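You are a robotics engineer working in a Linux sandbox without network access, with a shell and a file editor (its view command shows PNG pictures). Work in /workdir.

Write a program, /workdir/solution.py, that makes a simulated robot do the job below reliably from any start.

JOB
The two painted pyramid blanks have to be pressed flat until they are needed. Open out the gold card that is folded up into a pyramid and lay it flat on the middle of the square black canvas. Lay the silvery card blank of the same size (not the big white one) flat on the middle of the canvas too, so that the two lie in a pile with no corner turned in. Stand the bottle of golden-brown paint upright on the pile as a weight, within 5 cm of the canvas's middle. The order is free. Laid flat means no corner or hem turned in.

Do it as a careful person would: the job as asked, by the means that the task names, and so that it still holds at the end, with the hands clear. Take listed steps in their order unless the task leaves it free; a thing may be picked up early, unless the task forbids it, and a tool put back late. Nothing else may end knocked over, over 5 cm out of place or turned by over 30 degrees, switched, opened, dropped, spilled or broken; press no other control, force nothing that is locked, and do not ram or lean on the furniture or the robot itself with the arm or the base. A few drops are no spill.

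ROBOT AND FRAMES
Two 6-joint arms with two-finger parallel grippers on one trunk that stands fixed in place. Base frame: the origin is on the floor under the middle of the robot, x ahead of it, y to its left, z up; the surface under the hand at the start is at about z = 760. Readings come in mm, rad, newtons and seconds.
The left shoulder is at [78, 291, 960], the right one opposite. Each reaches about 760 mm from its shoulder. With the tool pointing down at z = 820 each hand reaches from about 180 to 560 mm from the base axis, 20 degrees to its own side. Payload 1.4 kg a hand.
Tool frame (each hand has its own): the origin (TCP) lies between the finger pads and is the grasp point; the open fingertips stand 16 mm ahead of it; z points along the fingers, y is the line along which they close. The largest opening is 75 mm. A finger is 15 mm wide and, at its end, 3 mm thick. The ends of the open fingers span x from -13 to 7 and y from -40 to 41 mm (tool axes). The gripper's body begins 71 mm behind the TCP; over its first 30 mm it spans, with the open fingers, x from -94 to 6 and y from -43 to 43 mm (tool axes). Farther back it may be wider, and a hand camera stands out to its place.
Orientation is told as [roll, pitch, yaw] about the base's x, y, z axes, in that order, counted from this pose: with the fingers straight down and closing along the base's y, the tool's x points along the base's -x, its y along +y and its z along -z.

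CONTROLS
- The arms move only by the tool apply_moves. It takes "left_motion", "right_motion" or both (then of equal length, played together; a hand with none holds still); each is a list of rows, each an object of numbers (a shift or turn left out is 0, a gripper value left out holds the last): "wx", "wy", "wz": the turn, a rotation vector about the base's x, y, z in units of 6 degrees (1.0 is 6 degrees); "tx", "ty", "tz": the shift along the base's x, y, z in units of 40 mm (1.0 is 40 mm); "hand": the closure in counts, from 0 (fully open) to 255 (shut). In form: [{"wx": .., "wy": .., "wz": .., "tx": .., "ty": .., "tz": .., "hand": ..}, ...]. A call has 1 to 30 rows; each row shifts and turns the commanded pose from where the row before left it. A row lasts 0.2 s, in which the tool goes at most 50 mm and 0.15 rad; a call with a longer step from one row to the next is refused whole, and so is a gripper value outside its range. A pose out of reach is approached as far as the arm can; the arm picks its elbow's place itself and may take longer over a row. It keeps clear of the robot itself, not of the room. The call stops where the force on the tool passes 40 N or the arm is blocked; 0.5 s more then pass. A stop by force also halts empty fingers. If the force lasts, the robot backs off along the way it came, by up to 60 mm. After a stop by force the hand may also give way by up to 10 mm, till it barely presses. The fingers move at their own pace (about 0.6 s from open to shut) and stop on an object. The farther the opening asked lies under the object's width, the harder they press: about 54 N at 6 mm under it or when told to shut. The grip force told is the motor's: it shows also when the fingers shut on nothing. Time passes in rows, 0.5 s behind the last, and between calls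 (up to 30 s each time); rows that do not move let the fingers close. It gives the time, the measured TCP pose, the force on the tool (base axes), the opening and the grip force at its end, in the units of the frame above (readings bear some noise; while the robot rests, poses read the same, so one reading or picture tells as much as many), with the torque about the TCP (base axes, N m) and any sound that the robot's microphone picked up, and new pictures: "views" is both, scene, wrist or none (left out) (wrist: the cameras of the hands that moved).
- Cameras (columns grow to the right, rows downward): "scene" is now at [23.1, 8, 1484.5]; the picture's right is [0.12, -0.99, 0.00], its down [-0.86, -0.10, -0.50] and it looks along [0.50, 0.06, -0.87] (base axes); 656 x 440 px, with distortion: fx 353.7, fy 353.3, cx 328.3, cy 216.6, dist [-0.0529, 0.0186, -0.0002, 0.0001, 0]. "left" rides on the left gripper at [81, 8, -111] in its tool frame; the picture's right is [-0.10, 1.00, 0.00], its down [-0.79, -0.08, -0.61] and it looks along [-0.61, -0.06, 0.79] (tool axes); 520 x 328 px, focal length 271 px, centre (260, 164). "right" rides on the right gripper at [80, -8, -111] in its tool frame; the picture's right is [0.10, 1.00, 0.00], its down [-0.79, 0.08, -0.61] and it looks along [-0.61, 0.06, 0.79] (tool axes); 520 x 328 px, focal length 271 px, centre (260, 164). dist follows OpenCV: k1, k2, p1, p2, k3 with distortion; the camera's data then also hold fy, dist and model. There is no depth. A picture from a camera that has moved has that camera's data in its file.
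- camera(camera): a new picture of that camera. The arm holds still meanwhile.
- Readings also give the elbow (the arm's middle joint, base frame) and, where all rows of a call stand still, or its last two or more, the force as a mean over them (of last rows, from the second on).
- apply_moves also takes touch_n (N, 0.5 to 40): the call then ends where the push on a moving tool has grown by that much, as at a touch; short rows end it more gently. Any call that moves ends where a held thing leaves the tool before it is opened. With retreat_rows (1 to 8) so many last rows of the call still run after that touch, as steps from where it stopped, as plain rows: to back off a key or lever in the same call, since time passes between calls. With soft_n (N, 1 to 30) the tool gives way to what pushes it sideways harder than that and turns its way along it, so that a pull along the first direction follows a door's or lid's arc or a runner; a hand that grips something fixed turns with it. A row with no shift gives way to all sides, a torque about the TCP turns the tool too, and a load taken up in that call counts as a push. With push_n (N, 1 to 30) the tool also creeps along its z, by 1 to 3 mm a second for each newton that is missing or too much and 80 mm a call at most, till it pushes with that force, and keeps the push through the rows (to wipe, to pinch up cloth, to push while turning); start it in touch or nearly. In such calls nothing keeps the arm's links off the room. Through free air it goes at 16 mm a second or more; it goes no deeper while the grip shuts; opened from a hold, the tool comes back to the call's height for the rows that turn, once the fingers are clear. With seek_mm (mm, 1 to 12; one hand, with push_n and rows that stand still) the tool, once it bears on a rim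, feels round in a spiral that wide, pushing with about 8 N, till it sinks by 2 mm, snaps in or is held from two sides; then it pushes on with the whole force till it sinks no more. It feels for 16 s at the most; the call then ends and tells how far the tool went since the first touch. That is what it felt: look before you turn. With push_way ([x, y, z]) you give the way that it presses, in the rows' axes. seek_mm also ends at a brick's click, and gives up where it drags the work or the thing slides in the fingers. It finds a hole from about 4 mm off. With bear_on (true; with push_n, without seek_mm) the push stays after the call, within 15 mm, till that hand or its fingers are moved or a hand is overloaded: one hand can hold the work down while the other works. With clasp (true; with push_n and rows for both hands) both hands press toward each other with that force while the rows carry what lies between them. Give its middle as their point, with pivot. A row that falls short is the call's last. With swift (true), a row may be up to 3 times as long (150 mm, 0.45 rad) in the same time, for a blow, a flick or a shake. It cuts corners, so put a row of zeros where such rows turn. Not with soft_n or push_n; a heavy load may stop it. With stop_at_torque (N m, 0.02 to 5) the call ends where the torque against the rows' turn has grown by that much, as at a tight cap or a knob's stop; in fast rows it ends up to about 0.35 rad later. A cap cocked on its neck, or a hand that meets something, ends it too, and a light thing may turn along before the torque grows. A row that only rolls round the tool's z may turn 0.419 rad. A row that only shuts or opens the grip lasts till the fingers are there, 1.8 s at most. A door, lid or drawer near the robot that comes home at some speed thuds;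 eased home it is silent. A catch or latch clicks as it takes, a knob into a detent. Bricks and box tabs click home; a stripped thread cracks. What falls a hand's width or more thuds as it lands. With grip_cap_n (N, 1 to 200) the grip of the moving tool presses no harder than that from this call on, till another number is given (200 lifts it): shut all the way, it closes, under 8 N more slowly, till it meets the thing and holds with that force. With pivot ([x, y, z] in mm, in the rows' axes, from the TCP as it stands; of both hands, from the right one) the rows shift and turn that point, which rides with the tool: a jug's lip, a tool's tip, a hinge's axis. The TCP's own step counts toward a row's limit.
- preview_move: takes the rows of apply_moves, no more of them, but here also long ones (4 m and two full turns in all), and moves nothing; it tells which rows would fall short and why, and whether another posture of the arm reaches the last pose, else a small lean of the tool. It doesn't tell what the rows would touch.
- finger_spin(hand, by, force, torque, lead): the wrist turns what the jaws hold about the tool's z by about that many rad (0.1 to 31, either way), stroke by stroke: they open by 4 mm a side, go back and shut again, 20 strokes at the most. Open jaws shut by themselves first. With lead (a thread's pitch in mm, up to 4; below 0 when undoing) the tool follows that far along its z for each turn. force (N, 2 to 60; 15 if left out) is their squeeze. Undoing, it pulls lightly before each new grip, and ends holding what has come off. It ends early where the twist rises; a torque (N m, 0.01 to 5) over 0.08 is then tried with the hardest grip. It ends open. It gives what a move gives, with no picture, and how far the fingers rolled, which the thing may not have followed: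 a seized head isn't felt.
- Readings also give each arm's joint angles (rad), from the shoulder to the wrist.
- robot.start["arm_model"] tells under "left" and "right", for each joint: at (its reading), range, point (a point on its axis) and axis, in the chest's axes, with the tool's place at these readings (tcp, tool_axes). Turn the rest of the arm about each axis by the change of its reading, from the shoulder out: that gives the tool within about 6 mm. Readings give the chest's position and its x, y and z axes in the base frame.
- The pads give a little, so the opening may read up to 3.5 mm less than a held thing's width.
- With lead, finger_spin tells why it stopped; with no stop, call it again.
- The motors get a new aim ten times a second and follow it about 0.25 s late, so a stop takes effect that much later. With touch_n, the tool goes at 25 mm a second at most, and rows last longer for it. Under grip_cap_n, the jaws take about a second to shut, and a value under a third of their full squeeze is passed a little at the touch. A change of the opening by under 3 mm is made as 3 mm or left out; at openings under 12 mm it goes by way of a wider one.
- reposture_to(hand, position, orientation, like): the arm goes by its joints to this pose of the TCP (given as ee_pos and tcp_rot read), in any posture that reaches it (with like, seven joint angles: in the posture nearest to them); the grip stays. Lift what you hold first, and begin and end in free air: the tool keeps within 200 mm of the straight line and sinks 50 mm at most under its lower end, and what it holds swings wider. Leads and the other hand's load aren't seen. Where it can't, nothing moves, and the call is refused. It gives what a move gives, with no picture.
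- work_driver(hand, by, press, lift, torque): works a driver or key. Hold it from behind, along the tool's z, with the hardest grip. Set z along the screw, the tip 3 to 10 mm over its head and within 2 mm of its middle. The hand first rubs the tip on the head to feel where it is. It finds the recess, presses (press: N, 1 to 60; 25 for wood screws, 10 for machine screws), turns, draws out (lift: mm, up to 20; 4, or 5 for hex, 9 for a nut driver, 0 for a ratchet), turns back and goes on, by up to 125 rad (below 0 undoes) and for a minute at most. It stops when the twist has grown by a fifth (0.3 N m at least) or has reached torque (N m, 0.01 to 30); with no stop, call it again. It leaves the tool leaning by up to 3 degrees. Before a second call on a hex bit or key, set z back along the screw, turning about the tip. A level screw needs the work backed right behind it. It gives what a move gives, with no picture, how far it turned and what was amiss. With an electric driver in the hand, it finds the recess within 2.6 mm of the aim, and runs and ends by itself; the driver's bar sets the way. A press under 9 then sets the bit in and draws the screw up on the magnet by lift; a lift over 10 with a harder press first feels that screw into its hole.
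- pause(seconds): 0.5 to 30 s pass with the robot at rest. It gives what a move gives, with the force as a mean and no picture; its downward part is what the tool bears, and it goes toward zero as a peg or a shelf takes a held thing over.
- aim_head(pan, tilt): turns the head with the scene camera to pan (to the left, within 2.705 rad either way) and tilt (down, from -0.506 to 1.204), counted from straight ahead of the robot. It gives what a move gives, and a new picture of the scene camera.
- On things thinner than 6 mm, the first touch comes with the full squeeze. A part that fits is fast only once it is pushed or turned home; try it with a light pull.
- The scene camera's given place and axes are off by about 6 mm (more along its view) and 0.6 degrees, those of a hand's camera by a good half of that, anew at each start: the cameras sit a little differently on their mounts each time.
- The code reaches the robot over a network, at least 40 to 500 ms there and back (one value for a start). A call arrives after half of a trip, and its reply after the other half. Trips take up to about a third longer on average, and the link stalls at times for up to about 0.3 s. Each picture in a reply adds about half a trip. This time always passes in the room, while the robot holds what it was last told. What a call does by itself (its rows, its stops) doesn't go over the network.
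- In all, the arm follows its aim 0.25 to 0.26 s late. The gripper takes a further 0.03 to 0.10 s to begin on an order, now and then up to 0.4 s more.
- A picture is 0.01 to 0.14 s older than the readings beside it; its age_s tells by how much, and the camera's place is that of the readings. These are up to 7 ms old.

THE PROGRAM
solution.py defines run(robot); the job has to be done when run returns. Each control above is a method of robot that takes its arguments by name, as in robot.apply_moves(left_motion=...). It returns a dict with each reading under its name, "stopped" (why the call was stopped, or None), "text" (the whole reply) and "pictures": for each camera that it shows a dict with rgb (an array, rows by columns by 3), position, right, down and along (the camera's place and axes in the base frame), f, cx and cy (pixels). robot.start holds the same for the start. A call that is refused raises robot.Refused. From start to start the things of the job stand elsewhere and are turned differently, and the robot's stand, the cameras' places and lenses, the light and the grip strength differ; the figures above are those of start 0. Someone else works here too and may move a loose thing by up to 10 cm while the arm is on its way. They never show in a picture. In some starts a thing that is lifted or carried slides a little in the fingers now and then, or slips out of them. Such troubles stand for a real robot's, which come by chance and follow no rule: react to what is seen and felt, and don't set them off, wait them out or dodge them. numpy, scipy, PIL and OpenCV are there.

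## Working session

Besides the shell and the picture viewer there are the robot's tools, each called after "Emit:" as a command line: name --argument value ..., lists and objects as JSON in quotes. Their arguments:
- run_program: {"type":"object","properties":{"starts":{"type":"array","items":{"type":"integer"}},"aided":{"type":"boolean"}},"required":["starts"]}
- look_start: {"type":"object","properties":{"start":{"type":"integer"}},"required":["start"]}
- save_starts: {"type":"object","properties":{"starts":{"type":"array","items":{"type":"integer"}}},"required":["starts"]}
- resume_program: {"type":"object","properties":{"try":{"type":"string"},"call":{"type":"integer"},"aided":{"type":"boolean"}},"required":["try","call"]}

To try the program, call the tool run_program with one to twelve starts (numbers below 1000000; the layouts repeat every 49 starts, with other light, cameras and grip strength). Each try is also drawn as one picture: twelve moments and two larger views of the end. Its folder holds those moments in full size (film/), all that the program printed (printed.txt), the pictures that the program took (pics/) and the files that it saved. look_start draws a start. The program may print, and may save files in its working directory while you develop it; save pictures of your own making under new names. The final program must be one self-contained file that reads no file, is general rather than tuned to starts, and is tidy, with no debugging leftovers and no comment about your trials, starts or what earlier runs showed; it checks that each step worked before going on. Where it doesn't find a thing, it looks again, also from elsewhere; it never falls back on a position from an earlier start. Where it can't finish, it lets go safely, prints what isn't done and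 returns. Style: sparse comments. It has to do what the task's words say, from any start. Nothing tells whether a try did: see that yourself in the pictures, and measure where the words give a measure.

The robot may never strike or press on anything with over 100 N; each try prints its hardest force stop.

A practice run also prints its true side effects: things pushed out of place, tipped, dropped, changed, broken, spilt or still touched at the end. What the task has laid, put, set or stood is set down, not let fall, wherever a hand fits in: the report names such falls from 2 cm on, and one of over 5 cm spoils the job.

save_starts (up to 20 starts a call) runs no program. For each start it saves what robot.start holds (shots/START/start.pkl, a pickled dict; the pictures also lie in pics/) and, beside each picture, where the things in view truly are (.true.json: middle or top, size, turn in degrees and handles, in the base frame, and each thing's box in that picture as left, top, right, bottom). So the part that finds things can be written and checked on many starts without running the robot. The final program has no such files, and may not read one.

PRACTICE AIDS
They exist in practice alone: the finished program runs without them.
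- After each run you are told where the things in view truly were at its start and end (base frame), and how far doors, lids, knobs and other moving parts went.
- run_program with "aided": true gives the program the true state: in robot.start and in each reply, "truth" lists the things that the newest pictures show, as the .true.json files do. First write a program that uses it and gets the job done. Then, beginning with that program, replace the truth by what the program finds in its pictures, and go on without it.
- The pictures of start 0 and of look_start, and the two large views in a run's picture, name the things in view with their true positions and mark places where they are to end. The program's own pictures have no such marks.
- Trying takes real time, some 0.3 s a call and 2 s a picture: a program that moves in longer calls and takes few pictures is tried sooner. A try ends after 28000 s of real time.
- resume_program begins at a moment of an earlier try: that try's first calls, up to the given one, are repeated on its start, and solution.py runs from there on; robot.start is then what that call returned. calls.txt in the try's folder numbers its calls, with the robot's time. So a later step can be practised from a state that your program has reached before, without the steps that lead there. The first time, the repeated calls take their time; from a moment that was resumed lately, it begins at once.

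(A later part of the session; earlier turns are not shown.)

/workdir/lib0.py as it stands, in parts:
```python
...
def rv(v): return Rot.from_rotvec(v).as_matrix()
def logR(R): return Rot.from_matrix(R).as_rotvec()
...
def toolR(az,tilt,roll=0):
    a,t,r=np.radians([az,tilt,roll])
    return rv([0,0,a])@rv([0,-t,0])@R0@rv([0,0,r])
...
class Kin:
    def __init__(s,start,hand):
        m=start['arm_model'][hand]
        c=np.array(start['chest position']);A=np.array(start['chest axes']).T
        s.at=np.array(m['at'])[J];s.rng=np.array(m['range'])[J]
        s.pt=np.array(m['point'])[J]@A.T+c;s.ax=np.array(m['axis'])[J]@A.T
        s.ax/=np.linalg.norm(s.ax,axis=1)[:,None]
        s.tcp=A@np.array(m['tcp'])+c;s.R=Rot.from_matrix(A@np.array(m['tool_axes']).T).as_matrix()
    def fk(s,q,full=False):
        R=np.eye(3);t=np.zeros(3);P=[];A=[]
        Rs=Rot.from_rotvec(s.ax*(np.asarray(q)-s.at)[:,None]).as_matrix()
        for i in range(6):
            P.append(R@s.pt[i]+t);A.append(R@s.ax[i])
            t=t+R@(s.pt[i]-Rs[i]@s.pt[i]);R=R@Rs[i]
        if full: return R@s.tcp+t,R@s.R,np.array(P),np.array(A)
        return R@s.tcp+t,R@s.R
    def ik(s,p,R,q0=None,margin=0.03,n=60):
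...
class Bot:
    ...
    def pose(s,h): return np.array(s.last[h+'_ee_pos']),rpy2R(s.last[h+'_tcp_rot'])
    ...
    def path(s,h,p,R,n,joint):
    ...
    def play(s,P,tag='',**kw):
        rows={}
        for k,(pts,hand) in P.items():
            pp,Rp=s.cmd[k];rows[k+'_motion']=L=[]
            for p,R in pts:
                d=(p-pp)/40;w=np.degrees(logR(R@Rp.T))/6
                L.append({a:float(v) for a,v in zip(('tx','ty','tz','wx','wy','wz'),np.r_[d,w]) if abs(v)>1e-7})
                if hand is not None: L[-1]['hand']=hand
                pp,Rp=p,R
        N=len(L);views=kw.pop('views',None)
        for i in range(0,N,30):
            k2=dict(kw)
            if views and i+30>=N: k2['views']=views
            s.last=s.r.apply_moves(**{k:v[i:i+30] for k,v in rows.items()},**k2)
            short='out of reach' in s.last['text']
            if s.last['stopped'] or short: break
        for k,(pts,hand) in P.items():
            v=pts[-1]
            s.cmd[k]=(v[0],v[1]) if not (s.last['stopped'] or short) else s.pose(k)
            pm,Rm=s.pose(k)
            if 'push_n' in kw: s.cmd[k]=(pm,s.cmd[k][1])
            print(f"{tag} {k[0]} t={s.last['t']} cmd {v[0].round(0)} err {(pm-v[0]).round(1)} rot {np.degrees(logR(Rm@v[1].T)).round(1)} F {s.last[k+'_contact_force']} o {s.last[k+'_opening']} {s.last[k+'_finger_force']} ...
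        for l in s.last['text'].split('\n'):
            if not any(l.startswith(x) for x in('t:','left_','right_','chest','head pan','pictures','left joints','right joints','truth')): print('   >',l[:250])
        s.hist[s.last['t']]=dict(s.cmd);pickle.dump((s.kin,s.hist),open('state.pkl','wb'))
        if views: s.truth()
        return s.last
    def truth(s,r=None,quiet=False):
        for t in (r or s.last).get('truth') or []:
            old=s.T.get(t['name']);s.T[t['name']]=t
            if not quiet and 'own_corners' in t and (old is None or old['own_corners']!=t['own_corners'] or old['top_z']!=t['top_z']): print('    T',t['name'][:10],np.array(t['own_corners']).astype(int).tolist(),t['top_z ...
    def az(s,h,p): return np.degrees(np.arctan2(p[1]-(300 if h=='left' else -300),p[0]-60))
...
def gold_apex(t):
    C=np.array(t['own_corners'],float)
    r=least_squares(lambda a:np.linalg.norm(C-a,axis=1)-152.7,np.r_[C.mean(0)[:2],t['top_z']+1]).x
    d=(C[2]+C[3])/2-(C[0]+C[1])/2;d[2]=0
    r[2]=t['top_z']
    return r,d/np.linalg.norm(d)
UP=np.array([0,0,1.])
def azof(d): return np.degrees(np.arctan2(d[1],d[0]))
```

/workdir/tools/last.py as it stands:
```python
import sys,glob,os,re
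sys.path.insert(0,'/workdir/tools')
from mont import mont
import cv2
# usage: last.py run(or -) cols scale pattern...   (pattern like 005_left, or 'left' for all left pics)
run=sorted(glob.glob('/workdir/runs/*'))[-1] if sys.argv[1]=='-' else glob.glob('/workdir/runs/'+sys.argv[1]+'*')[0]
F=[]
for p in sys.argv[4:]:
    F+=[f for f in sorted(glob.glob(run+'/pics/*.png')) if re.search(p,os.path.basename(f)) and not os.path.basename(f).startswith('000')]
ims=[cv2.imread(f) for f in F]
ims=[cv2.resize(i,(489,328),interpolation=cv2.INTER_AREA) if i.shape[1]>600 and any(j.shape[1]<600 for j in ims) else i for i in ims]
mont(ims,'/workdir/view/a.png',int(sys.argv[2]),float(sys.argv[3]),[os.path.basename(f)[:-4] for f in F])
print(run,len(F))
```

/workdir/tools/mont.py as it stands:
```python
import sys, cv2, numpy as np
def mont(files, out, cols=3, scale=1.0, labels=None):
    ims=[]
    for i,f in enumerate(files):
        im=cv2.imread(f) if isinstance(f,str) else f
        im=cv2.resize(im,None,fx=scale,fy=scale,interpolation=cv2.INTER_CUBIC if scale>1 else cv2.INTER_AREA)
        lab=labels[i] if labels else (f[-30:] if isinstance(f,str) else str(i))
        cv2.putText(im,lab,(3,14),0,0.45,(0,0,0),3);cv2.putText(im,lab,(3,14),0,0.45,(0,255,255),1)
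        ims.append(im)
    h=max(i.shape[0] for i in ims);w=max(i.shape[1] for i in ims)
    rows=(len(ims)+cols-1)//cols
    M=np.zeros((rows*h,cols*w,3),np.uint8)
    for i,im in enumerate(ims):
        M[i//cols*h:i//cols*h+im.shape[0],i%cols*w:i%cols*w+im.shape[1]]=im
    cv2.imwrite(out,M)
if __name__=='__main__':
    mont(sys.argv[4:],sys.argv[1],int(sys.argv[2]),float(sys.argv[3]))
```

```bash
cd /workdir && grep -E '^Q|>|!!' runs/011*/printed.txt | cut -c1-170
```

```text
Q left [  2.  45. -50.  63. -26. -11.] [ -3. -17.  15. -10.   7.   5.]
Q left [  44.  -54.   57. -129.   62.   16.] [-4. 14. -7.  9. -4. -0.]
Q left [-70.  38. -34.  60. -87. -19.] [  2. -19.  18. -12.   4.   5.]
Q left [-18. -53.  63. -24.  49.  81.] [ 2. 20. -5.  8. -6. -5.]
Q left [106.  46. -29.  -0. -45.  -2.] [ -2. -14.  11.  -1.   7.   2.]
Q left [-62. -61.  12.  70.  63.  -7.] [ 2. 18. -1. -3. -7.  4.]
Q left [ -67.   41.  -23. -100.    4.   -9.] [  4. -15.   6.   8.   0.   5.]
Q left [ 77. -27.  53.  63. -18. -14.] [ -6.  12. -10.  -6.   2.   3.]
Q left [-62.  56. -22.  39. -45.   7.] [  4. -15.   7.  -2.   5.  -1.]
Q left [-43. -42.  50.  51.  53.  -4.] [ 3. 11. -4. -1. -2.  2.]
Q left [ 12.  -7. -29. -20.  -6. -27.] [-5.  8.  6.  5.  2.  6.]
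Q left [ -8.  63.  22.  34. -96.  28.] [  1. -13.  -4.   1.   5.  -1.]
Q left [  95.  -22.  -30. -131.   73.   61.] [-5. 11. -2. -1. -5. -5.]
Q left [-10.  46.  10.  31.  13. -99.] [  2. -11.  -8.  -2.  -4.  11.]
Q left [  1. -82.  23. -11. -55.  15.] [ 1. 10. -3.  0.  8. -3.]
Q left [-20.  12. -60. -22. -16.  15.] [6. 1. 1. 9. 7. 0.]
Q left [-82.  45.  -2. 101.  55.   1.] [ 2. -8. -2. -1. -5. -3.]
Q left [107.  -0.  60. -54. -15. -33.] [-2. -6. -8.  8.  3.  6.]
Q right [ 69. -26. -34. -60. -34.  37.] [-3.  9.  5. 16.  3. -6.]
Q right [-42. -11.  17.  49.  57. -43.] [ 2. 17. -5. -9. -9.  2.]
Q right [-16.  71.  49.  -8. -30. -12.] [  4. -12.  -6.   3.   2.   1.]
Q right [-67. -64. -62.  -7. -19.  29.] [ 7. 19.  5.  4.  8. -5.]
Q right [121.  57.  71.  62.  40.  48.] [ -4. -12. -10.   0.  -9.  -8.]
Q right [ -39.  -27. -100.  -38.  -54. -110.] [ 7. 11. -3. 10.  7.  4.]
Q right [-26.  28.  31.  39.  44.   2.] [  8. -15.  -7.  -1.   1.   0.]
Q right [ 64. -38.   0.  11. -56.  82.] [-0. 18. -5. -0.  8. -6.]
Q right [-109.   -1.   -9.   -1.   37.   34.] [ 0. 17.  6. -1. -8. -7.]
Q right [ 18.  19.   3. -27. -15.  62.] [ -2. -10.   5.   4.   3.  -6.]
Q right [-59.  29.  33.   7.  34. -78.] [  6. -13.   0.  -7.  -2.   6.]
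Q right [  25.  -48. -104.   19.   46.  -13.] [-3. 19. 10. -6. -7.  0.]
Q right [  51.   -6.   27.   58. -134.    3.] [-1. 13. -6. -5.  7. -2.]
Q right [ 35. -18.  90. -42. 110.  46.] [ -3.  17. -10.   6.  -3.  -5.]
Q right [ -89.   50. -115.  -22.  -61.  -21.] [ 2. -7.  7.  1.  4.  2.]
Q right [-33. -54.  75.  -8.  59.  18.] [ 4. 16. -8.  2. -6. -1.]
Q right [103.  51.   6. -14.  -1. -50.] [  2. -11.  -2.  -4.  -2.   8.]
Q right [-110.   23.   -9.   68.  -35.   50.] [  3. -10.   7.  -5.   7.  -3.]
```

```bash
cd /workdir
cat > tools/calib.py <<'E'
import sys,json,pickle,numpy as np,cv2
sys.path.insert(0,'/workdir')
from lib0 import *
from scipy.ndimage import map_coordinates,gaussian_filter
def proj(c,P,w=np.zeros(3),t=np.zeros(3)):
    A=np.array([c['right'],c['down'],c['along']])@rv(w).T
    X=(P-np.array(c['position'])-t)@A.T
    x=X[:,:2]/np.maximum(X[:,2:],1)
    if 'dist' in c:
        k=c['dist'];r2=(x**2).sum(1,keepdims=True);x=x*(1+k[0]*r2+k[1]*r2**2)
    return x*[c['f'],c.get('fy',c['f'])]+[c['cx'],c['cy']]
def edges(T):
    E=[]
    for t in T:
        if t['name']=='black canvas panel':
            Z=rv([0,0,np.radians(t['yaw'])]);C=np.array([[1,1,0],[-1,1,0],[-1,-1,0],[1,-1,0]])*135@Z.T+np.r_[t['centre'][:2],775.5]
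            E+=[(C[i],C[(i+1)%4],'c') for i in range(4)]
        elif t['name']=='folded gold pyramid':
            C=np.array(t['own_corners'],float);a,_=gold_apex(t)
            E+=[(C[1],C[2],'g'),(C[3],C[0],'g'),(a,C[2],'g'),(a,C[3],'g')]
        elif 'own_corners' in t:
            C=np.array(t['own_corners'],float)
            E+=[(C[i],C[(i+1)%4],'s') for i in (1,2,3)]
    return E
def fit(c,T,img):
    E=edges(T);s=np.linspace(.08,.92,20)[:,None]
    P=np.concatenate([a+(b-a)*s for a,b,_ in E]);D=np.concatenate([np.tile((b-a)/np.linalg.norm(b-a),(20,1)) for a,b,_ in E])
    f=img.astype(np.float32);red=gaussian_filter(f[...,0]-(f[...,1]+f[...,2])/2,0.8)
    x=np.zeros(6)
    for rad in (25,18,10,5,3,3):
        u=proj(c,P,x[:3],x[3:]*100);n=proj(c,P+D,x[:3],x[3:]*100)-u;n=n[:,::-1]*[1,-1];n/=np.linalg.norm(n,axis=1)[:,None]+1e-9
        k=np.arange(-rad,rad+.1,.25);S=u[:,None]+k[None,:,None]*n[:,None]
        ok=(S.min(1)>1).all(1)&(S.max(1)<np.array(img.shape[1::-1])-2).all(1)
        g=abs(np.gradient(map_coordinates(red,[S[...,1],S[...,0]],order=3),axis=1))*4
        j=g.argmax(1);ok&=g.max(1)>15;tg=u+k[j][:,None]*n
        r=least_squares(lambda x:np.r_[((proj(c,P[ok],x[:3],x[3:]*100)-tg[ok])*n[ok]).sum(1),x[:3]*10,x[3:]*(rad*2)],x,loss='cauchy',f_scale=rad/5)
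        x=r.x
    res=r.fun[:-6]
    return x[:3],x[3:]*100,(abs(res)<1).sum(),len(res)
if __name__=='__main__':
  for s in range(0,24):
    d=pickle.load(open(f'/workdir/shots/{s}/start.pkl','rb'));T={}
    for c in ['scene','left','right']:
        for t in json.load(open(f'/workdir/shots/{s}/pics/000_{c}.true.json'))['things']: T[t['name']]=t
    out=f'{s} '
    for cam in ('scene','left','right'):
        c=d['pictures'][cam];w,t,n,m=fit(c,T.values(),c['rgb'])
        if cam=='scene':
            P=np.array([[700,100,760.],[350,0,776.]]);dd=(proj(c,P,w,t)-proj(c,P))*2.6
            out+=f'{np.degrees(w).round(1)} {t.round()} px*2.6 {dd.round().ravel()} {n}/{m} | '
        else:
            tcp=np.array(d[cam+'_ee_pos']);e=np.array(c['position'])+t+rv(w)@(tcp-c['position'])-tcp
            out+=f'{np.degrees(w).round(1)} tcp {e.round()} {n}/{m} | '
    print(out)
E
python3 tools/calib.py
```

```text
0 [-0.4  0.2 -0. ] [ 1.  0. -3.] px*2.6 [-4. -6. -5. -5.] 118/127 | [ 2.7 -1.1  1.1] tcp [3. 0. 2.] 128/140 | [ 0.2 -0.1  2. ] tcp [ 3. -1. -4.] 94/99 | 
1 [-0.5 -0.  -0. ] [-2.  4. -5.] px*2.6 [-2. -4. -2. -4.] 189/208 | [ 0.8  2.4 -1.4] tcp [ 2. 11.  6.] 145/152 | [-2.2  0.6 -0.9] tcp [ 9.  1. -9.] 76/81 | 
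2 [-0.3  0.2 -0.2] [ 6. -2. -8.] px*2.6 [-7. -3. -7.  0.] 131/139 | [-0.7 -0.1 -0.2] tcp [ 8. -3. -0.] 111/122 | [-1.4  0.7 -2.2] tcp [4. 0. 4.] 71/80 | 
3 [ 0.3  0.7 -0.4] [-0. -4. -6.] px*2.6 [ -7. -12.  -5. -12.] 90/95 | [0.8 0.5 2.9] tcp [11.  8. -4.] 97/119 | [-0.4  1.3 -2.1] tcp [ 6.  1. -3.] 66/72 | 
4 [0.  0.4 0.3] [ 9.  2. -8.] px*2.6 [ 3. -5.  3. -1.] 183/196 | [-0.3  0.5 -2.1] tcp [ 1. -3.  3.] 141/153 | [-1.8  3.8  1.1] tcp [  6.  -4. -10.] 104/113 | 
5 [ 0.   0.9 -0.1] [ 7. -1. 11.] px*2.6 [-1. -3. -1. -2.] 137/154 | [ 0.4  0.7 -3. ] tcp [1. 1. 1.] 141/151 | [-2.   2.7  0.6] tcp [  7. -12.  -3.] 77/87 | 
6 [0.3 0.5 0.2] [6. 3. 1.] px*2.6 [ 7. -3.  8. -1.] 87/91 | [ 0.6  1.4 -0.1] tcp [ 5. 10.  0.] 105/126 | [-1.3  1.9  2.9] tcp [ 3. -3.  1.] 127/145 | 
7 [-0.1  0.2 -0.1] [11. -1. -5.] px*2.6 [-3.  1. -2.  5.] 184/196 | [-1.3 -0.3 -3.3] tcp [5. 0. 1.] 154/172 | [-3.1  0.1  0.8] tcp [ 1. -6. -4.] 116/126 | 
8 [ 0.3  0.9 -0.2] [-2.  2.  6.] px*2.6 [  5.  -8.   7. -10.] 160/179 | [ 0.5 -0.5 -4.2] tcp [ 6.  1. -0.] 149/170 | [-2.3  2.9  0. ] tcp [-7. -6. 12.] 97/101 | 
9 [-0.5 -0.1 -0. ] [ 5. -9. -9.] px*2.6 [-12.  -1. -14.   2.] 100/105 | [6.2 4.  0.7] tcp [9. 7. 1.] 98/115 | [ 0.6 -0.1 -4.1] tcp [ 3. -1.  1.] 88/97 | 
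10 [0.4 1.1 0. ] [ 17.  -8. -10.] px*2.6 [ -1. -11.  -2.  -4.] 107/112 | [ 2.9 -1.  -0.4] tcp [7. 4. 3.] 112/121 | [-1.4 -3.2 -2. ] tcp [-2.  8. -4.] 81/87 | 
11 [-0.4  1.6 -0.4] [24.  2.  7.] px*2.6 [-7. -7. -7.  2.] 137/150 | [-0.1  0.6  0.5] tcp [ 8. -5. 13.] 111/145 | [-1.3  1.  -2.2] tcp [14.  1. -2.] 92/93 | 
12 [ 0.2  0.4 -0.7] [ 6. -1. -4.] px*2.6 [-6. -3. -3. -1.] 171/184 | [-2.1 -1.  -4.6] tcp [-5. -4.  0.] 166/173 | [-0.5 -3.4  2.8] tcp [-2.  8.  2.] 127/133 | 
13 [16.6  2.   1.5] [  83. -191. -104.] px*2.6 [ 7. -7. -3. 24.] 77/109 | [ 0.6  3.6 -2.2] tcp [ 3.  6. -3.] 134/141 | [ 0.6 -1.8 -0.4] tcp [0. 4. 0.] 72/80 | 
14 [-0.9 15.9  3.2] [251.  -1.  44.] px*2.6 [  1. -27.   2.  38.] 49/106 | [ 1.5  2.9 -0.1] tcp [7. 7. 2.] 87/101 | [ 1.5 -3.9  2.8] tcp [ 2.  3. -4.] 94/102 | 
15 [ 1.  -0.2 -0.1] [  5. -23.   1.] px*2.6 [-11.   6. -13.   6.] 91/95 | [0.7 1.7 3. ] tcp [3. 5. 6.] 133/146 | [ 0.4 -2.6 -3.3] tcp [-9. 25.  3.] 70/80 | 
16 [ 0.3  0.2 -0.1] [ 9.  1. 10.] px*2.6 [5. 8. 6. 8.] 195/216 | [-3.  -0.2  3.3] tcp [ 7. -3. -1.] 146/164 | [-1.   3.6 -4.3] tcp [ 2. -9. -2.] 104/111 | 
17 [-0.7  0.3 -0.4] [ 9.  5. -8.] px*2.6 [-5. -6. -4. -2.] 187/201 | [ 0.3 -3.3  1.1] tcp [-2. -1.  7.] 166/174 | [ 0.4 -1.  -1.4] tcp [-3.  7. -5.] 115/128 | 
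18 [-0.2  0.5 -0.3] [7. 2. 0.] px*2.6 [-4. -3. -3. -1.] 178/186 | [ 0.3  0.9 -1.1] tcp [1. 3. 0.] 167/186 | [-2.2 -2.1  2.4] tcp [ 3. -0.  0.] 125/134 | 
19 [0.1 0.5 0.3] [10. -2.  2.] px*2.6 [ 3. -1.  2.  3.] 95/101 | [1.8 1.4 1.2] tcp [ 7.  7. -1.] 106/114 | [-4.5 -0.2  2.4] tcp [ 4. -9. -4.] 94/103 | 
20 [-0.1  0.4 -0.3] [ 5. -6. -2.] px*2.6 [-8. -3. -8. -2.] 163/176 | [3.9 1.  0. ] tcp [ 4. 10.  4.] 129/161 | [0.8 0.9 1.2] tcp [-2. -1. -0.] 123/131 | 
21 [ 0.6  0.2 -0.1] [-3. -8.  7.] px*2.6 [ 0. -1.  0. -3.] 88/96 | [ 2.1 -2.2 -1.6] tcp [-3. -3.  7.] 84/89 | [-0.  -2.   0.5] tcp [-1. -1.  3.] 75/83 | 
22 [-0.4  0.4 -0. ] [-2. -3.  5.] px*2.6 [-8. -3. -9. -3.] 80/86 | [ 3.1 -0.5 -2. ] tcp [ 8. 12. -4.] 97/123 | [ 1.6 -2.3 -1. ] tcp [ 10.  10. -15.] 77/78 | 
23 [ 0.9  0.2 -0.1] [-7. -2.  7.] px*2.6 [  9.  -5.   9. -10.] 95/97 | [ 1.6 -1.8 -1.3] tcp [-2. -4.  6.] 126/131 | [-1.2 -0.5 -0.9] tcp [2. 8. 2.] 81/85 | 
```

```bash
cd /workdir && cat >> lib0.py <<'E'
LAG=np.array([4,15,8,6,6,5])/1000
class Bot2(Bot):
    """go() takes desired poses; friction fed forward"""
    def __init__(s,robot,resume=None):
        s.r=robot;s.last=robot.start;s.T={};s.hist={}
        if resume:
            s.kin,H=pickle.load(open(__import__('glob').glob('/workdir/runs/'+resume+'*/state.pkl')[0],'rb'))
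            k=min(H,key=lambda t:abs(t-s.last['t']));s.st,s.T=H[k];s.hist={t:v for t,v in H.items() if t<=k};print('resumed',k,s.last['t'])
        else:
            s.kin={h:Kin(robot.start,h) for h in('left','right')};s.st={}
            for h in s.kin: s.sync(h)
        s.truth(quiet=True)
    def sync(s,h):
        p,R=s.pose(h);s.st[h]=dict(q=s.kin[h].ik(p,R,s.q(h))[0],lead=np.zeros(6),cmd=(p,R))
    def des(s,h): return s.kin[h].fk(s.st[h]['q'])
    def go(s,h,p=None,R=None,hand=None,step=35,rest=0,tag='',joint=False,show=True,**kw):
        T=h if isinstance(h,dict) else {h:(p,R,hand)};Q={}
        for k,(p,R,hand) in T.items():
            p0,Rc=s.des(k);K=s.kin[k];q0=s.st[k]['q']
            p=p0 if p is None else np.array(p,float);R=Rc if R is None else R
            w=logR(R@Rc.T);n=max(1,int(np.ceil(max(np.linalg.norm(p-p0)/step,np.linalg.norm(w)/0.1))))
            if joint:
                q1,e=K.ik(p,R,q0);n=int(max(n*1.25,abs(q1-q0).max()/0.09)+1)
                L=[q0+(q1-q0)*(i+1)/n for i in range(n)]
            else:
                L=[];q=q0;e=0
                for i in range(n):
                    q,e1=K.ik(p0+(p-p0)*(i+1)/n,rv(w*(i+1)/n)@Rc,q);L.append(q);e=max(e,e1)
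            if e>1: print('!! IK',k,p,round(e,1),L[-1].round(2))
            Q[k]=L
        N=max(map(len,Q.values()))+rest;rows={}
        for k,L in Q.items():
            S=s.st[k]=dict(s.st[k]);rows[k+'_motion']=out=[]
            for q in L+[L[-1]]*(N-len(L)):
                S['lead']=np.clip(S['lead']+4*(q-S['q']),-LAG,LAG);S['q']=q
                p,R=s.kin[k].fk(q+S['lead']);d=(p-S['cmd'][0])/40;w=np.degrees(logR(R@S['cmd'][1].T))/6;S['cmd']=(p,R)
                out.append({a:float(v) for a,v in zip(('tx','ty','tz','wx','wy','wz'),np.r_[d,w]) if abs(v)>1e-7})
                if T[k][2] is not None: out[-1]['hand']=T[k][2]
        views=kw.pop('views',None)
        for i in range(0,N,30):
            k2=dict(kw)
            if views and i+30>=N: k2['views']=views
            s.last=s.r.apply_moves(**{k:v[i:i+30] for k,v in rows.items()},**k2)
            short='out of reach' in s.last['text']
            if s.last['stopped'] or short: break
        for k in Q:
            p,R=s.des(k);pm,Rm=s.pose(k)
            if show: print(f"{tag} {k[0]} t={s.last['t']} {p.round(0)} err {(pm-p).round(0)} rot {np.degrees(logR(Rm@R.T)).round(1)} F {np.round(s.last[k+'_contact_force'])} o {s.last[k+'_opening']}",s.last['stopped'] or '')
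            if s.last['stopped'] or short: s.sync(k)
        for l in s.last['text'].split('\n'):
            if not any(l.startswith(x) for x in('t:','left_','right_','chest','head pan','pictures','left joints','right joints','truth')): print('   >',l[:250])
        if views: s.truth()
        s.hist[s.last['t']]=(dict(s.st),dict(s.T));pickle.dump((s.kin,s.hist),open('state.pkl','wb'))
        return s.last
    def park(s):
        s.go({'left':([260,470,1000],toolR(35,10),None),'right':([260,-470,1000],toolR(-35,10),None)},joint=True,show=False)
        s.last=s.r.aim_head(pan=0.0,tilt=0.95);s.truth(quiet=True)
def cnt(w): return int(255*(1-w/75))
E
cat > solution.py <<'E'
import sys,os
sys.path.insert(0,'/workdir')
from lib0 import *
def run(robot):
    b=Bot2(robot)
    b.park()
    a,d=gold_apex(b.T['folded gold pyramid']);print(a,d)
    az=b.az('left',a)
    R=toolR(az,55,-90);tip=R@[0,0,16];u=rv([0,0,np.radians(az)])[:,0]
    b.go('left',a-60*u+60*UP-tip,R,hand=255,joint=True)
    p=a+14*u-tip
    b.go('left',p+25*UP,R,views='wrist')
    b.go('left',p-15*UP,R,step=6)
    b.go('left',p-55*UP-35*u,R,step=6,views='wrist')
    b.go('left',p+10*UP-35*u,R,step=10,views='wrist')
    a,d=gold_apex(b.T['folded gold pyramid']);print(a,d)
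    R=toolR(azof(d),58,-90);z=R[:,2]
    g=a+6*UP+8*z
    b.go('left',g-55*z,R,hand=cnt(48),step=15,views='wrist')
    b.go('left',g,R,step=7,views='wrist')
    b.go('left',hand=255,rest=4,views='wrist')
    b.go('left',g+30*UP,R,step=10,views='both')
    p=b.des('left')[0];Z=rv([0,0,0.42]);o=np.array([60,300,0])
    b.go('left',o+Z@(p-o),Z@R,joint=True,step=20,views='both')
    b.go('left',o+Z@(p-o)-30*UP,Z@R,step=8,views='wrist')
    b.go('left',hand=cnt(45),rest=3,views='wrist')
    b.go('left',b.des('left')[0]-70*(Z@z),step=12,views='both')
E
```

```text
(no output)
```

Emit:
run_program --starts '[0]' --aided true

```text
start 0: the program ran to its end; ended at 35 s after 15 calls; force stops 0; side effects: none; picture: runs/012_start0/film.png
truly, at the start (base frame, mm): folded gold pyramid middle [726.0, 142.0, 792.0], its own corners [[603.0, 150.0, 767.0], [603.0, 141.0, 767.0], [789.0, 32.0, 762.0], [795.0, 248.0, 762.0]], 73% lying open; middle of the canvas top [343.0, 19.0, 775.0], turned -5.0 degrees; top silver blank middle [672.0, 139.0, 764.0], its own corners [[774.0, 1.0, 764.0], [828.0, 210.0, 761.0], [615.0, 263.0, 767.0], [558.0, 59.0, 766.0]], 100% lying open; gold paint bottle middle [597.0, -277.0, 807.0], turned 134.0 degrees; black canvas panel middle [343.0, 19.0, 768.0], turned -5.0 degrees; gold paint cap middle [597.0, -277.0, 849.0], turned 134.0 degrees; dial middle [290.0, -470.0, 808.0], turned to 0.0 degrees (shut 0.0, open 355.0); kitchen timer middle [290.0, -470.0, 777.0], turned 100.0 degrees
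truly, at the end (base frame, mm): folded gold pyramid middle [737.0, 429.0, 774.0], its own corners [[588.0, 489.0, 761.0], [635.0, 304.0, 763.0], [846.0, 347.0, 760.0], [792.0, 555.0, 771.0]], 100% lying open; middle of the canvas top [343.0, 19.0, 775.0], turned -5.0 degrees; top silver blank middle [686.0, 139.0, 761.0], its own corners [[777.0, -6.0, 761.0], [847.0, 198.0, 761.0], [639.0, 268.0, 763.0], [566.0, 67.0, 763.0]], 100% lying open; gold paint bottle middle [597.0, -277.0, 807.0], turned 134.0 degrees; big white pyramid blank middle [564.0, 436.0, 761.0], its own corners [[426.0, 594.0, 762.0], [361.0, 334.0, 761.0], [656.0, 286.0, 763.0], [698.0, 545.0, 762.0]], 100% lying open; dial middle [290.0, -470.0, 808.0], turned to 0.0 degrees (shut 0.0, open 355.0); small spray bottle middle [310.0, -620.0, 872.0], turned 110.0 degrees; kitchen timer middle [290.0, -470.0, 777.0], turned 100.0 degrees; brush rinsing jar middle [450.0, -500.0, 807.0], turned 90.0 degrees; sponge middle [550.0, -610.0, 775.0]; dish of gold paint middle [590.0, -380.0, 774.0], turned 90.0 degrees; gold paint cap middle [597.0, -277.0, 849.0], turned 134.0 degrees
truly, parts that move: dial turns from 0 (shut) to 355 (open) degrees: 0 at the start, 0 to 0 on the way, 0 at the end
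 silver [[771, -3, 761], [828, 205, 761], [615, 261, 761], [555, 57, 762]] 765.0 1.0 [671.0, 136.0, 761.0]
 l t=17.3 [697. 150. 870.] err [-0.  0. -3.] rot [ 0.1  0.2 -0.3] F [ 0. -0. -3.] o 0.0 
    T folded gol [[582, 233, 764], [574, 75, 763], [785, 35, 765], [797, 250, 765]] 817.0 0.99 [709.0, 147.0, 779.0]
    T top silver [[771, -3, 761], [828, 205, 761], [615, 261, 762], [555, 57, 762]] 765.0 1.0 [671.0, 136.0, 761.0]
[696.61812257 147.72659853 817.        ] [ 0.99854569 -0.05391209  0.        ]
 l t=18.9 [657. 150. 848.] err [-1.  0. -2.] rot [0.  0.5 0. ] F [ 8. -1. -4.] o 48.3 
 l t=21.1 [703. 147. 819.] err [-0. -1. -0.] rot [0.  0.1 0.2] F [-7.  0.  3.] o 48.3 
    T folded gol [[610, 244, 762], [590, 85, 763], [799, 33, 764], [825, 247, 765]] 815.0 1.0 [730.0, 150.0, 778.0]
    T top silver [[777, -4, 761], [843, 201, 761], [634, 267, 761], [564, 66, 762]] 765.0 1.0 [683.0, 139.0, 761.0]
 l t=23.4 [703. 147. 819.] err [-1.  0. -3.] rot [-0.1  0.2 -0.2] F [-6.  0.  2.] o 1.4 
    T folded gol [[631, 271, 784], [609, 57, 857], [799, 27, 761], [842, 235, 783]] 857.0 1.0 [738.0, 145.0, 791.0]
    T top silver [[775, -8, 761], [847, 195, 761], [640, 267, 763], [565, 68, 763]] 765.0 1.0 [686.0, 138.0, 761.0]
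 l t=24.9 [703. 147. 849.] err [-1. -0. -3.] rot [ 0.   0.3 -0.2] F [-5.  1. -2.] o 1.4 
    T folded gol [[618, 263, 836], [613, 56, 894], [787, 29, 769], [820, 241, 767]] 894.0 0.93 [730.0, 146.0, 811.0]
 l t=29.2 [710. 423. 849.] err [ 0. -1. -1.] rot [ 0.1  0.5 -0.4] F [ 4. -1. -2.] o 1.4 
    T folded gol [[585, 491, 837], [663, 302, 895], [833, 346, 770], [777, 553, 764]] 895.0 0.93 [734.0, 430.0, 811.0]
    T top silver [[777, -6, 761], [847, 198, 761], [639, 268, 763], [566, 67, 763]] 765.0 1.0 [686.0, 139.0, 761.0]
 l t=30.8 [710. 423. 819.] err [ 0. -1.  1.] rot [ 0.1  0.2 -0.4] F [ 2. -0.  1.] o 1.4 
    T folded gol [[589, 499, 801], [659, 301, 859], [845, 349, 762], [793, 558, 767]] 859.0 1.0 [741.0, 432.0, 793.0]
 l t=32.6 [710. 423. 819.] err [ 1. -0.  3.] rot [ 0.4 -0.4 -0.2] F [1. 0. 1.] o 45.5 
    T folded gol [[588, 489, 761], [635, 304, 763], [846, 348, 760], [792, 555, 771]] 800.0 1.0 [737.0, 429.0, 774.0]
    T big white  [[426, 594, 762], [361, 334, 761], [656, 286, 763], [698, 545, 762]] 763.0 1.0 [564.0, 436.0, 761.0]
 l t=34.5 [654. 402. 856.] err [-2. -0. -1.] rot [0.  0.2 0.1] F [ 7.  2. -2.] o 45.5 
    T folded gol [[588, 489, 761], [635, 304, 763], [846, 347, 760], [792, 555, 771]] 800.0 1.0 [737.0, 429.0, 774.0]
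```

```bash
cd /workdir && python3 tools/last.py - 4 0.8 left '01._scene'
```

```text
/workdir/runs/012_start0 14
```

View /workdir/view/a.png

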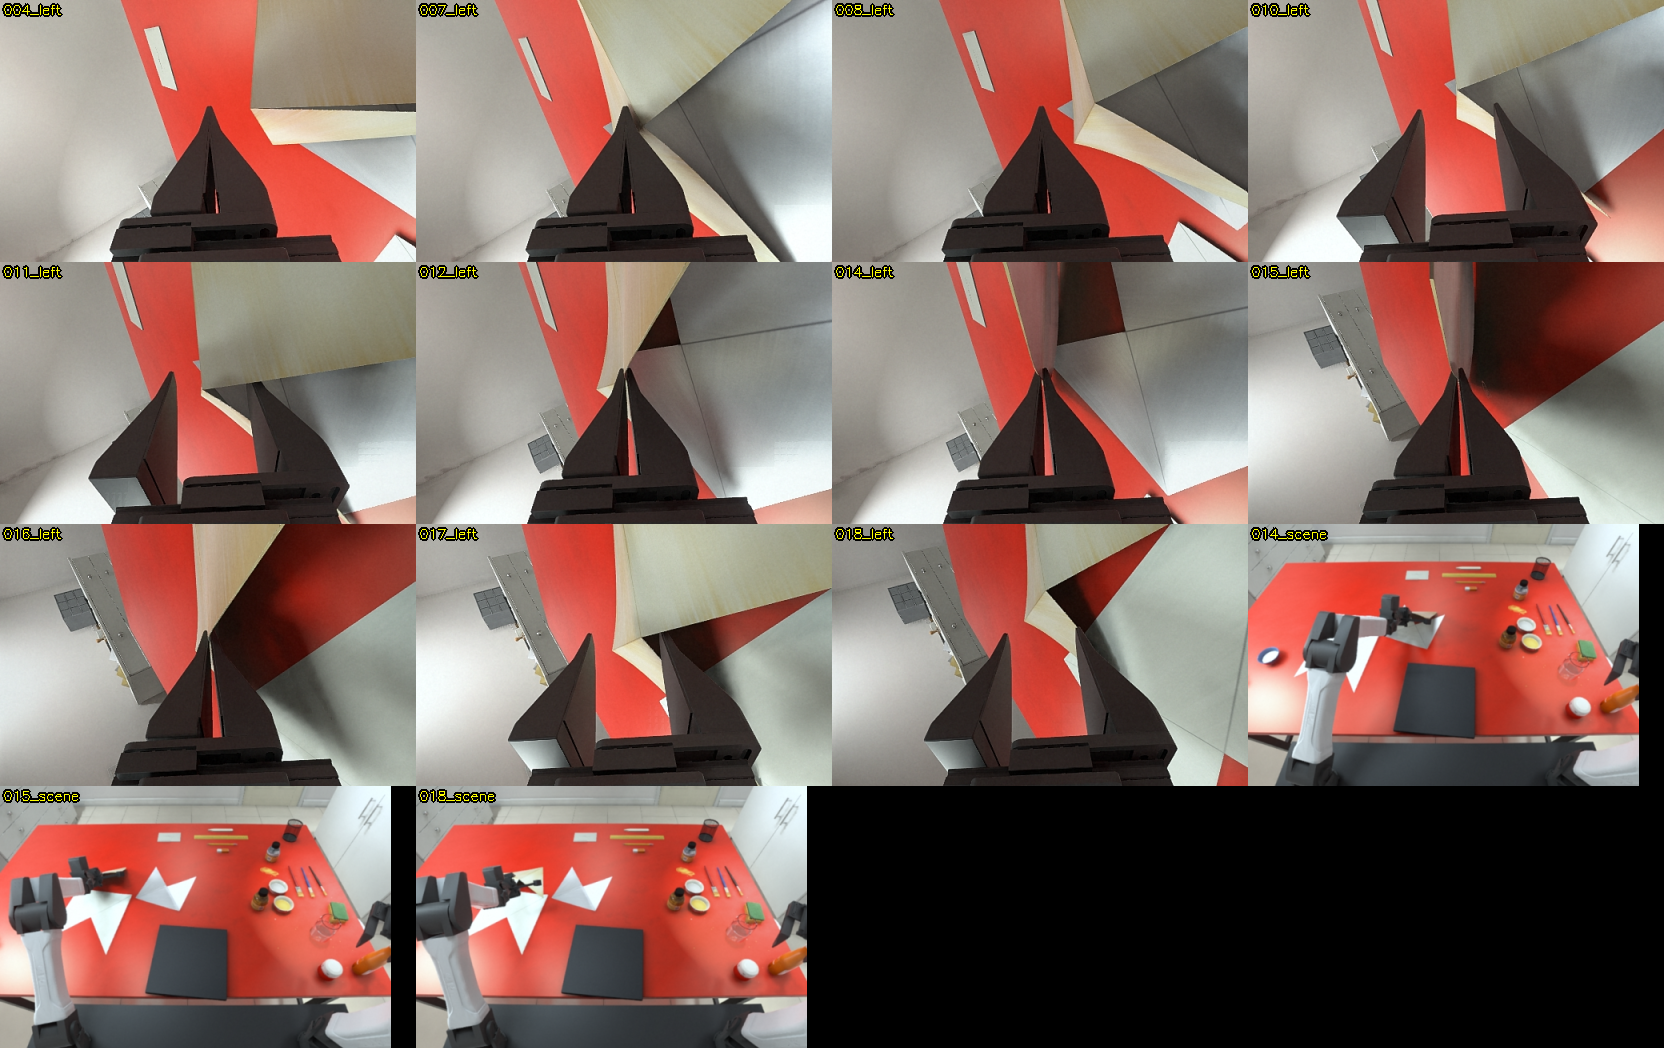

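```bash
cd /workdir && cat >> lib0.py <<'E'
def u_(a): return np.array([np.cos(np.radians(a)),np.sin(np.radians(a)),0])
def silver(b):
    C=np.array(b.T['top silver blank']['own_corners'],float);m=C.mean(0)
    return C,m
def scoop(b,h,c,az,tilt,w,z0,push=25,step=4,side=0,press=8,roll=-90,views='wrist'):
    R=toolR(az,tilt,roll);d=u_(az);s=-np.sign(R[2,1]);tip=R@np.array([0,s*w/2,16])
    c=np.r_[c[:2],z0+3]+side*u_(az+90)
    b.go(h,c-22*d-tip+35*UP,R,hand=cnt(w),joint=True,show=False)
    b.go(h,c-22*d-tip-press*UP,R,step=8,views=views)
    b.go(h,c+push*d-tip-press*UP,R,step=step,views=views)
    b.go(h,hand=255,rest=4,show=False)
    r=b.go(h,b.des(h)[0]+25*UP-push*d,step=10,views=views)
    C,m=silver(b);k=np.linalg.norm(C-b.pose(h)[0],axis=1).argmin();p,Rm=b.pose(h)
    print('SCOOP az',az,'tilt',tilt,'w',w,'push',push,'step',step,'side',side,'open',r[h+'_opening'],'corner in tool',(Rm.T@(C[k]-p)).round(0))
    return R
E
cat > solution.py <<'E'
import sys,os
sys.path.insert(0,'/workdir')
from lib0 import *
def run(robot):
    b=Bot2(robot,resume='012')
    h='left'
    b.go(h,b.des(h)[0]+[-80,0,50],show=False)
    C,m=silver(b)
    p=np.r_[(C[2]+C[3])[:2]/2,776]+18*u_(-20)
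    R=toolR(-15,20,0)
    b.go(h,p+50*UP,R,hand=cnt(70),joint=True,views='wrist')
    b.go(h,p-8*UP,R,step=8,views='wrist')
    b.go(h,p-8*UP+[-30,-40,0],toolR(5,20,0),step=5,views='wrist')
    b.go(h,p+50*UP+[-30,-40,0],step=10,views='wrist')
    for dz,tilt,w,push,step,side in((0,50,30,20,4,0),(0,60,30,20,4,0),(0,35,30,20,4,0),(30,50,30,20,4,0),(0,50,30,20,20,0),(0,50,30,20,4,8),(0,50,12,20,4,0)):
        C,m=silver(b);az=azof(m-C[2])+dz
        R=scoop(b,h,C[2],az,tilt,w,760,push,step,side)
        p=b.des(h)[0]-8*UP-10*u_(az)
        b.go(h,p,step=8,show=False);b.go(h,hand=cnt(30),rest=2,show=False);b.go(h,p-40*R[:,2],step=10,show=False,views='wrist')
E
```

```text
(no output)
```

Emit:
resume_program --try "012_start0" --call 15 --aided true

```text
start 0: the program ran to its end; ended at 147 s after 61 calls; force stops 0; side effects: none; picture: runs/013_start0/film.png
truly, at the start (base frame, mm): folded gold pyramid middle [726.0, 142.0, 792.0], its own corners [[603.0, 150.0, 767.0], [603.0, 141.0, 767.0], [789.0, 32.0, 762.0], [795.0, 248.0, 762.0]], 73% lying open; middle of the canvas top [343.0, 19.0, 775.0], turned -5.0 degrees; top silver blank middle [672.0, 139.0, 764.0], its own corners [[774.0, 1.0, 764.0], [828.0, 210.0, 761.0], [615.0, 263.0, 767.0], [558.0, 59.0, 766.0]], 100% lying open; gold paint bottle middle [597.0, -277.0, 807.0], turned 134.0 degrees; black canvas panel middle [343.0, 19.0, 768.0], turned -5.0 degrees; gold paint cap middle [597.0, -277.0, 849.0], turned 134.0 degrees; dial middle [290.0, -470.0, 808.0], turned to 0.0 degrees (shut 0.0, open 355.0); kitchen timer middle [290.0, -470.0, 777.0], turned 100.0 degrees
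truly, at the end (base frame, mm): folded gold pyramid middle [737.0, 429.0, 774.0], its own corners [[588.0, 489.0, 761.0], [635.0, 303.0, 762.0], [846.0, 347.0, 760.0], [792.0, 555.0, 771.0]], 100% lying open; middle of the canvas top [343.0, 19.0, 775.0], turned -5.0 degrees; top silver blank middle [642.0, 19.0, 761.0], its own corners [[717.0, -135.0, 761.0], [809.0, 60.0, 761.0], [610.0, 153.0, 763.0], [515.0, -38.0, 764.0]], 100% lying open; gold paint bottle middle [597.0, -277.0, 807.0], turned 134.0 degrees; dial middle [290.0, -470.0, 808.0], turned to 0.0 degrees (shut 0.0, open 355.0); small spray bottle middle [310.0, -620.0, 872.0], turned 110.0 degrees; kitchen timer middle [290.0, -470.0, 777.0], turned 100.0 degrees; big white pyramid blank middle [564.0, 436.0, 761.0], its own corners [[426.0, 594.0, 762.0], [361.0, 334.0, 761.0], [656.0, 286.0, 763.0], [698.0, 545.0, 762.0]], 100% lying open; brush rinsing jar middle [450.0, -500.0, 807.0], turned 90.0 degrees; black canvas panel middle [343.0, 19.0, 768.0], turned -5.0 degrees; sponge middle [550.0, -610.0, 775.0]; dish of gold paint middle [590.0, -380.0, 774.0], turned 90.0 degrees; gold paint cap middle [597.0, -277.0, 849.0], turned 134.0 degrees
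truly, parts that move: dial turns from 0 (shut) to 355 (open) degrees: 0 at the start, 0 to 0 on the way, 0 at the end
3]] 764.0 1.0 [673.0, 63.0, 761.0]
 l t=102.7 [608. 191. 802.] err [-1. -2. -0.] rot [-0.   0.4 -0.2] F [ 5.  0. -2.] o 0.0 
    T top silver [[777, -85, 761], [833, 124, 761], [620, 178, 763], [561, -26, 763]] 765.0 1.0 [676.0, 53.0, 761.0]
SCOOP az -27.276086943169034 tilt 50 w 30 push 20 step 4 side 0 open 0.0 corner in tool [ 4. 19. 38.]
 l t=110.9 [607. 199. 777.] err [-1. -1. 12.] rot [-1.3  0.4 -0.7] F [-8. -0.  5.] o 29.7 
 l t=112.2 [629. 163. 777.] err [ 5. 13. 12.] rot [-0.   0.2  1.5] F [-11.   5.   8.] o 30.1 
    T top silver [[780, -92, 761], [835, 117, 761], [622, 171, 763], [564, -34, 763]] 764.0 1.0 [679.0, 46.0, 761.0]
 l t=115.5 [619. 180. 802.] err [ 1. -0.  2.] rot [ 0.2 -0.1  0. ] F [ 6.  0. -2.] o 0.0 
    T top silver [[787, -113, 761], [844, 96, 761], [632, 152, 763], [571, -52, 763]] 765.0 1.0 [687.0, 26.0, 761.0]
SCOOP az -59.165798429746395 tilt 50 w 30 push 20 step 20 side 0 open 0.0 corner in tool [ 3. 11. 49.]
 l t=122.7 [627. 177. 777.] err [ 2. -2. 12.] rot [-0.5  0.1 -0.3] F [-7.  0.  4.] o 29.7 
 l t=125.5 [648. 141. 777.] err [ 7. 12. 12.] rot [-0.  -0.3  1. ] F [-10.   2.   3.] o 30.1 
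    T top silver [[787, -115, 761], [845, 94, 761], [632, 150, 763], [572, -54, 763]] 765.0 1.0 [688.0, 25.0, 761.0]
 l t=128.8 [638. 158. 802.] err [-3. -2. -1.] rot [-0.1  0.7 -0.2] F [-8. -1. -1.] o 0.0 
    T top silver [[790, -112, 761], [838, 99, 761], [623, 146, 763], [572, -61, 763]] 765.0 1.0 [684.0, 23.0, 761.0]
SCOOP az -59.76392380914352 tilt 50 w 30 push 20 step 4 side 8 open 0.0 corner in tool [15. 27. 27.]
 l t=136.1 [606. 172. 770.] err [ 2. -2. 12.] rot [-0.7  0.4 -0.4] F [-8.  0.  5.] o 11.9 
 l t=138.9 [629. 136. 770.] err [ 6. 12. 12.] rot [-0.1  0.1  1.2] F [-8.  4.  6.] o 11.9 
    T top silver [[792, -119, 761], [841, 92, 761], [626, 140, 766], [574, -66, 763]] 766.0 1.0 [687.0, 17.0, 761.0]
 l t=142.6 [618. 153. 795.] err [ 1. -4.  3.] rot [-0.6 -0.  -0.6] F [-1. -1. -0.] o 0.0 stopped in row 4 (left hand): the held thing left the tool; the commanded pose is now the measured one
   > stopped in row 4 (left hand): the held thing left the tool; the commanded pose is now the measured one
    T top silver [[718, -137, 761], [810, 58, 761], [610, 150, 764], [516, -41, 764]] 764.0 1.0 [643.0, 17.0, 761.0]
SCOOP az -57.11796314277966 tilt 50 w 12 push 20 step 4 side 0 open 0.0 corner in tool [ 7. 30. 17.]
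    T top silver [[717, -135, 761], [809, 60, 761], [610, 153, 763], [515, -38, 764]] 764.0 1.0 [642.0, 19.0, 761.0]
```

```bash
cd /workdir; f=$(ls -d runs/* | tail -1); grep -v 'T [bf]' $f/printed.txt | cut -c1-150 | head -22; grep -E 'SCOOP|>|!!' $f/printed.txt
```

```text
resumed 34.5 34.5
!! IK left [619.41446717 161.34363742 826.        ] 8.6 [ 0.24  1.29  0.4   1.09  1.56 -0.02]
 l t=42.1 [612. 163. 824.] err [ 1. -2.  1.] rot [-0.1 -0.3 -0. ] F [ 3. -1. -0.] o 70.3 
 l t=44.4 [619. 161. 768.] err [ 3. -3. 12.] rot [-0.5 -1.  -0.1] F [-1.  0.  5.] o 70.3 
    T top silver [[778, -7, 761], [848, 197, 761], [640, 267, 763], [566, 67, 762]] 764.0 1.0 [687.0, 138.0, 761.0]
 l t=47.2 [589. 121. 768.] err [10.  1. 11.] rot [-0.3 -2.7  0.7] F [1. 2. 2.] o 70.3 
    T top silver [[791, -13, 761], [825, 201, 761], [608, 233, 763], [570, 24, 762]] 764.0 1.0 [677.0, 115.0, 761.0]
 l t=49.1 [589. 121. 826.] err [-2.  1. -1.] rot [0.4 0.  0.2] F [-13.   5.   0.] o 70.3 
    T top silver [[790, -13, 761], [824, 200, 761], [607, 233, 763], [569, 24, 763]] 764.0 1.0 [676.0, 115.0, 761.0]
 l t=54.3 [592. 253. 777.] err [-2. -1. 12.] rot [-1.4  0.  -0.2] F [-8. -2.  5.] o 30.4 
 l t=57.1 [617. 219. 777.] err [ 4. 14. 12.] rot [-0.  -0.5  1.4] F [-9.  2.  5.] o 30.4 
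    T top silver [[792, -19, 761], [827, 194, 761], [611, 229, 766], [571, 19, 763]] 766.0 1.0 [678.0, 109.0, 761.0]
 l t=60.4 [605. 235. 802.] err [ 0. -1.  1.] rot [-0.2  0.1 -0.1] F [ 9.  1. -4.] o 0.3 
    T top silver [[764, -32, 761], [811, 179, 761], [601, 217, 791], [546, 17, 764]] 791.0 1.0 [658.0, 102.0, 762.0]
SCOOP az -53.431854821717245 tilt 50 w 30 push 20 step 4 side 0 open 0.3 corner in tool [14.  2. 16.]
    T top silver [[759, -23, 761], [803, 189, 761], [587, 232, 763], [540, 24, 763]] 764.0 1.0 [651.0, 110.0, 761.0]
 l t=67.5 [571. 256. 776.] err [ 2.  0. 13.] rot [-1.  -0.8 -0.3] F [-2.  0.  4.] o 30.4 
 l t=70.4 [595. 221. 776.] err [ 7. 12. 13.] rot [-0.3 -1.7  1.3] F [-4.  3.  4.] o 30.4 
    T top silver [[762, -31, 761], [806, 180, 761], [591, 224, 762], [543, 16, 763]] 765.0 1.0 [654.0, 102.0, 761.0]
 l t=73.6 [583. 237. 801.] err [0. 0. 1.] rot [0.1 0.1 0.1] F [ 5.  1. -2.] o 0.0 
    T top silver [[764, -36, 761], [808, 176, 761], [592, 219, 763], [545, 11, 763]] 765.0 1.0 [656.0, 97.0, 761.0]
SCOOP az -56.02345596374314 tilt 60 w 30 push 20 step 4 side 0 open 0.0 corner in tool [ 4. 24. 37.]
!! IK left [619.41446717 161.34363742 826.        ] 8.6 [ 0.24  1.29  0.4   1.09  1.56 -0.02]
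SCOOP az -53.431854821717245 tilt 50 w 30 push 20 step 4 side 0 open 0.3 corner in tool [14.  2. 16.]
SCOOP az -56.02345596374314 tilt 60 w 30 push 20 step 4 side 0 open 0.0 corner in tool [ 4. 24. 37.]
SCOOP az -56.02345596374314 tilt 35 w 30 push 20 step 4 side 0 open 0.0 corner in tool [ 1. -3. 50.]
SCOOP az -27.276086943169034 tilt 50 w 30 push 20 step 4 side 0 open 0.0 corner in tool [ 4. 19. 38.]
SCOOP az -59.165798429746395 tilt 50 w 30 push 20 step 20 side 0 open 0.0 corner in tool [ 3. 11. 49.]
SCOOP az -59.76392380914352 tilt 50 w 30 push 20 step 4 side 8 open 0.0 corner in tool [15. 27. 27.]
   > stopped in row 4 (left hand): the held thing left the tool; the commanded pose is now the measured one
SCOOP az -57.11796314277966 tilt 50 w 12 push 20 step 4 side 0 open 0.0 corner in tool [ 7. 30. 17.]
```

```bash
cd /workdir && python3 - <<'E'
import glob,cv2,sys,os
sys.path.insert(0,'tools')
from mont import mont
F=sorted(glob.glob('runs/013*/pics/*left.png'))[5:]
F=[f for i,f in enumerate(F) if i%4!=3]
mont([cv2.imread(f)[50:210,170:400] for f in F],'view/a.png',6,1.35,[os.path.basename(f)[:3] for f in F])
E
```

```text
(no output)
```

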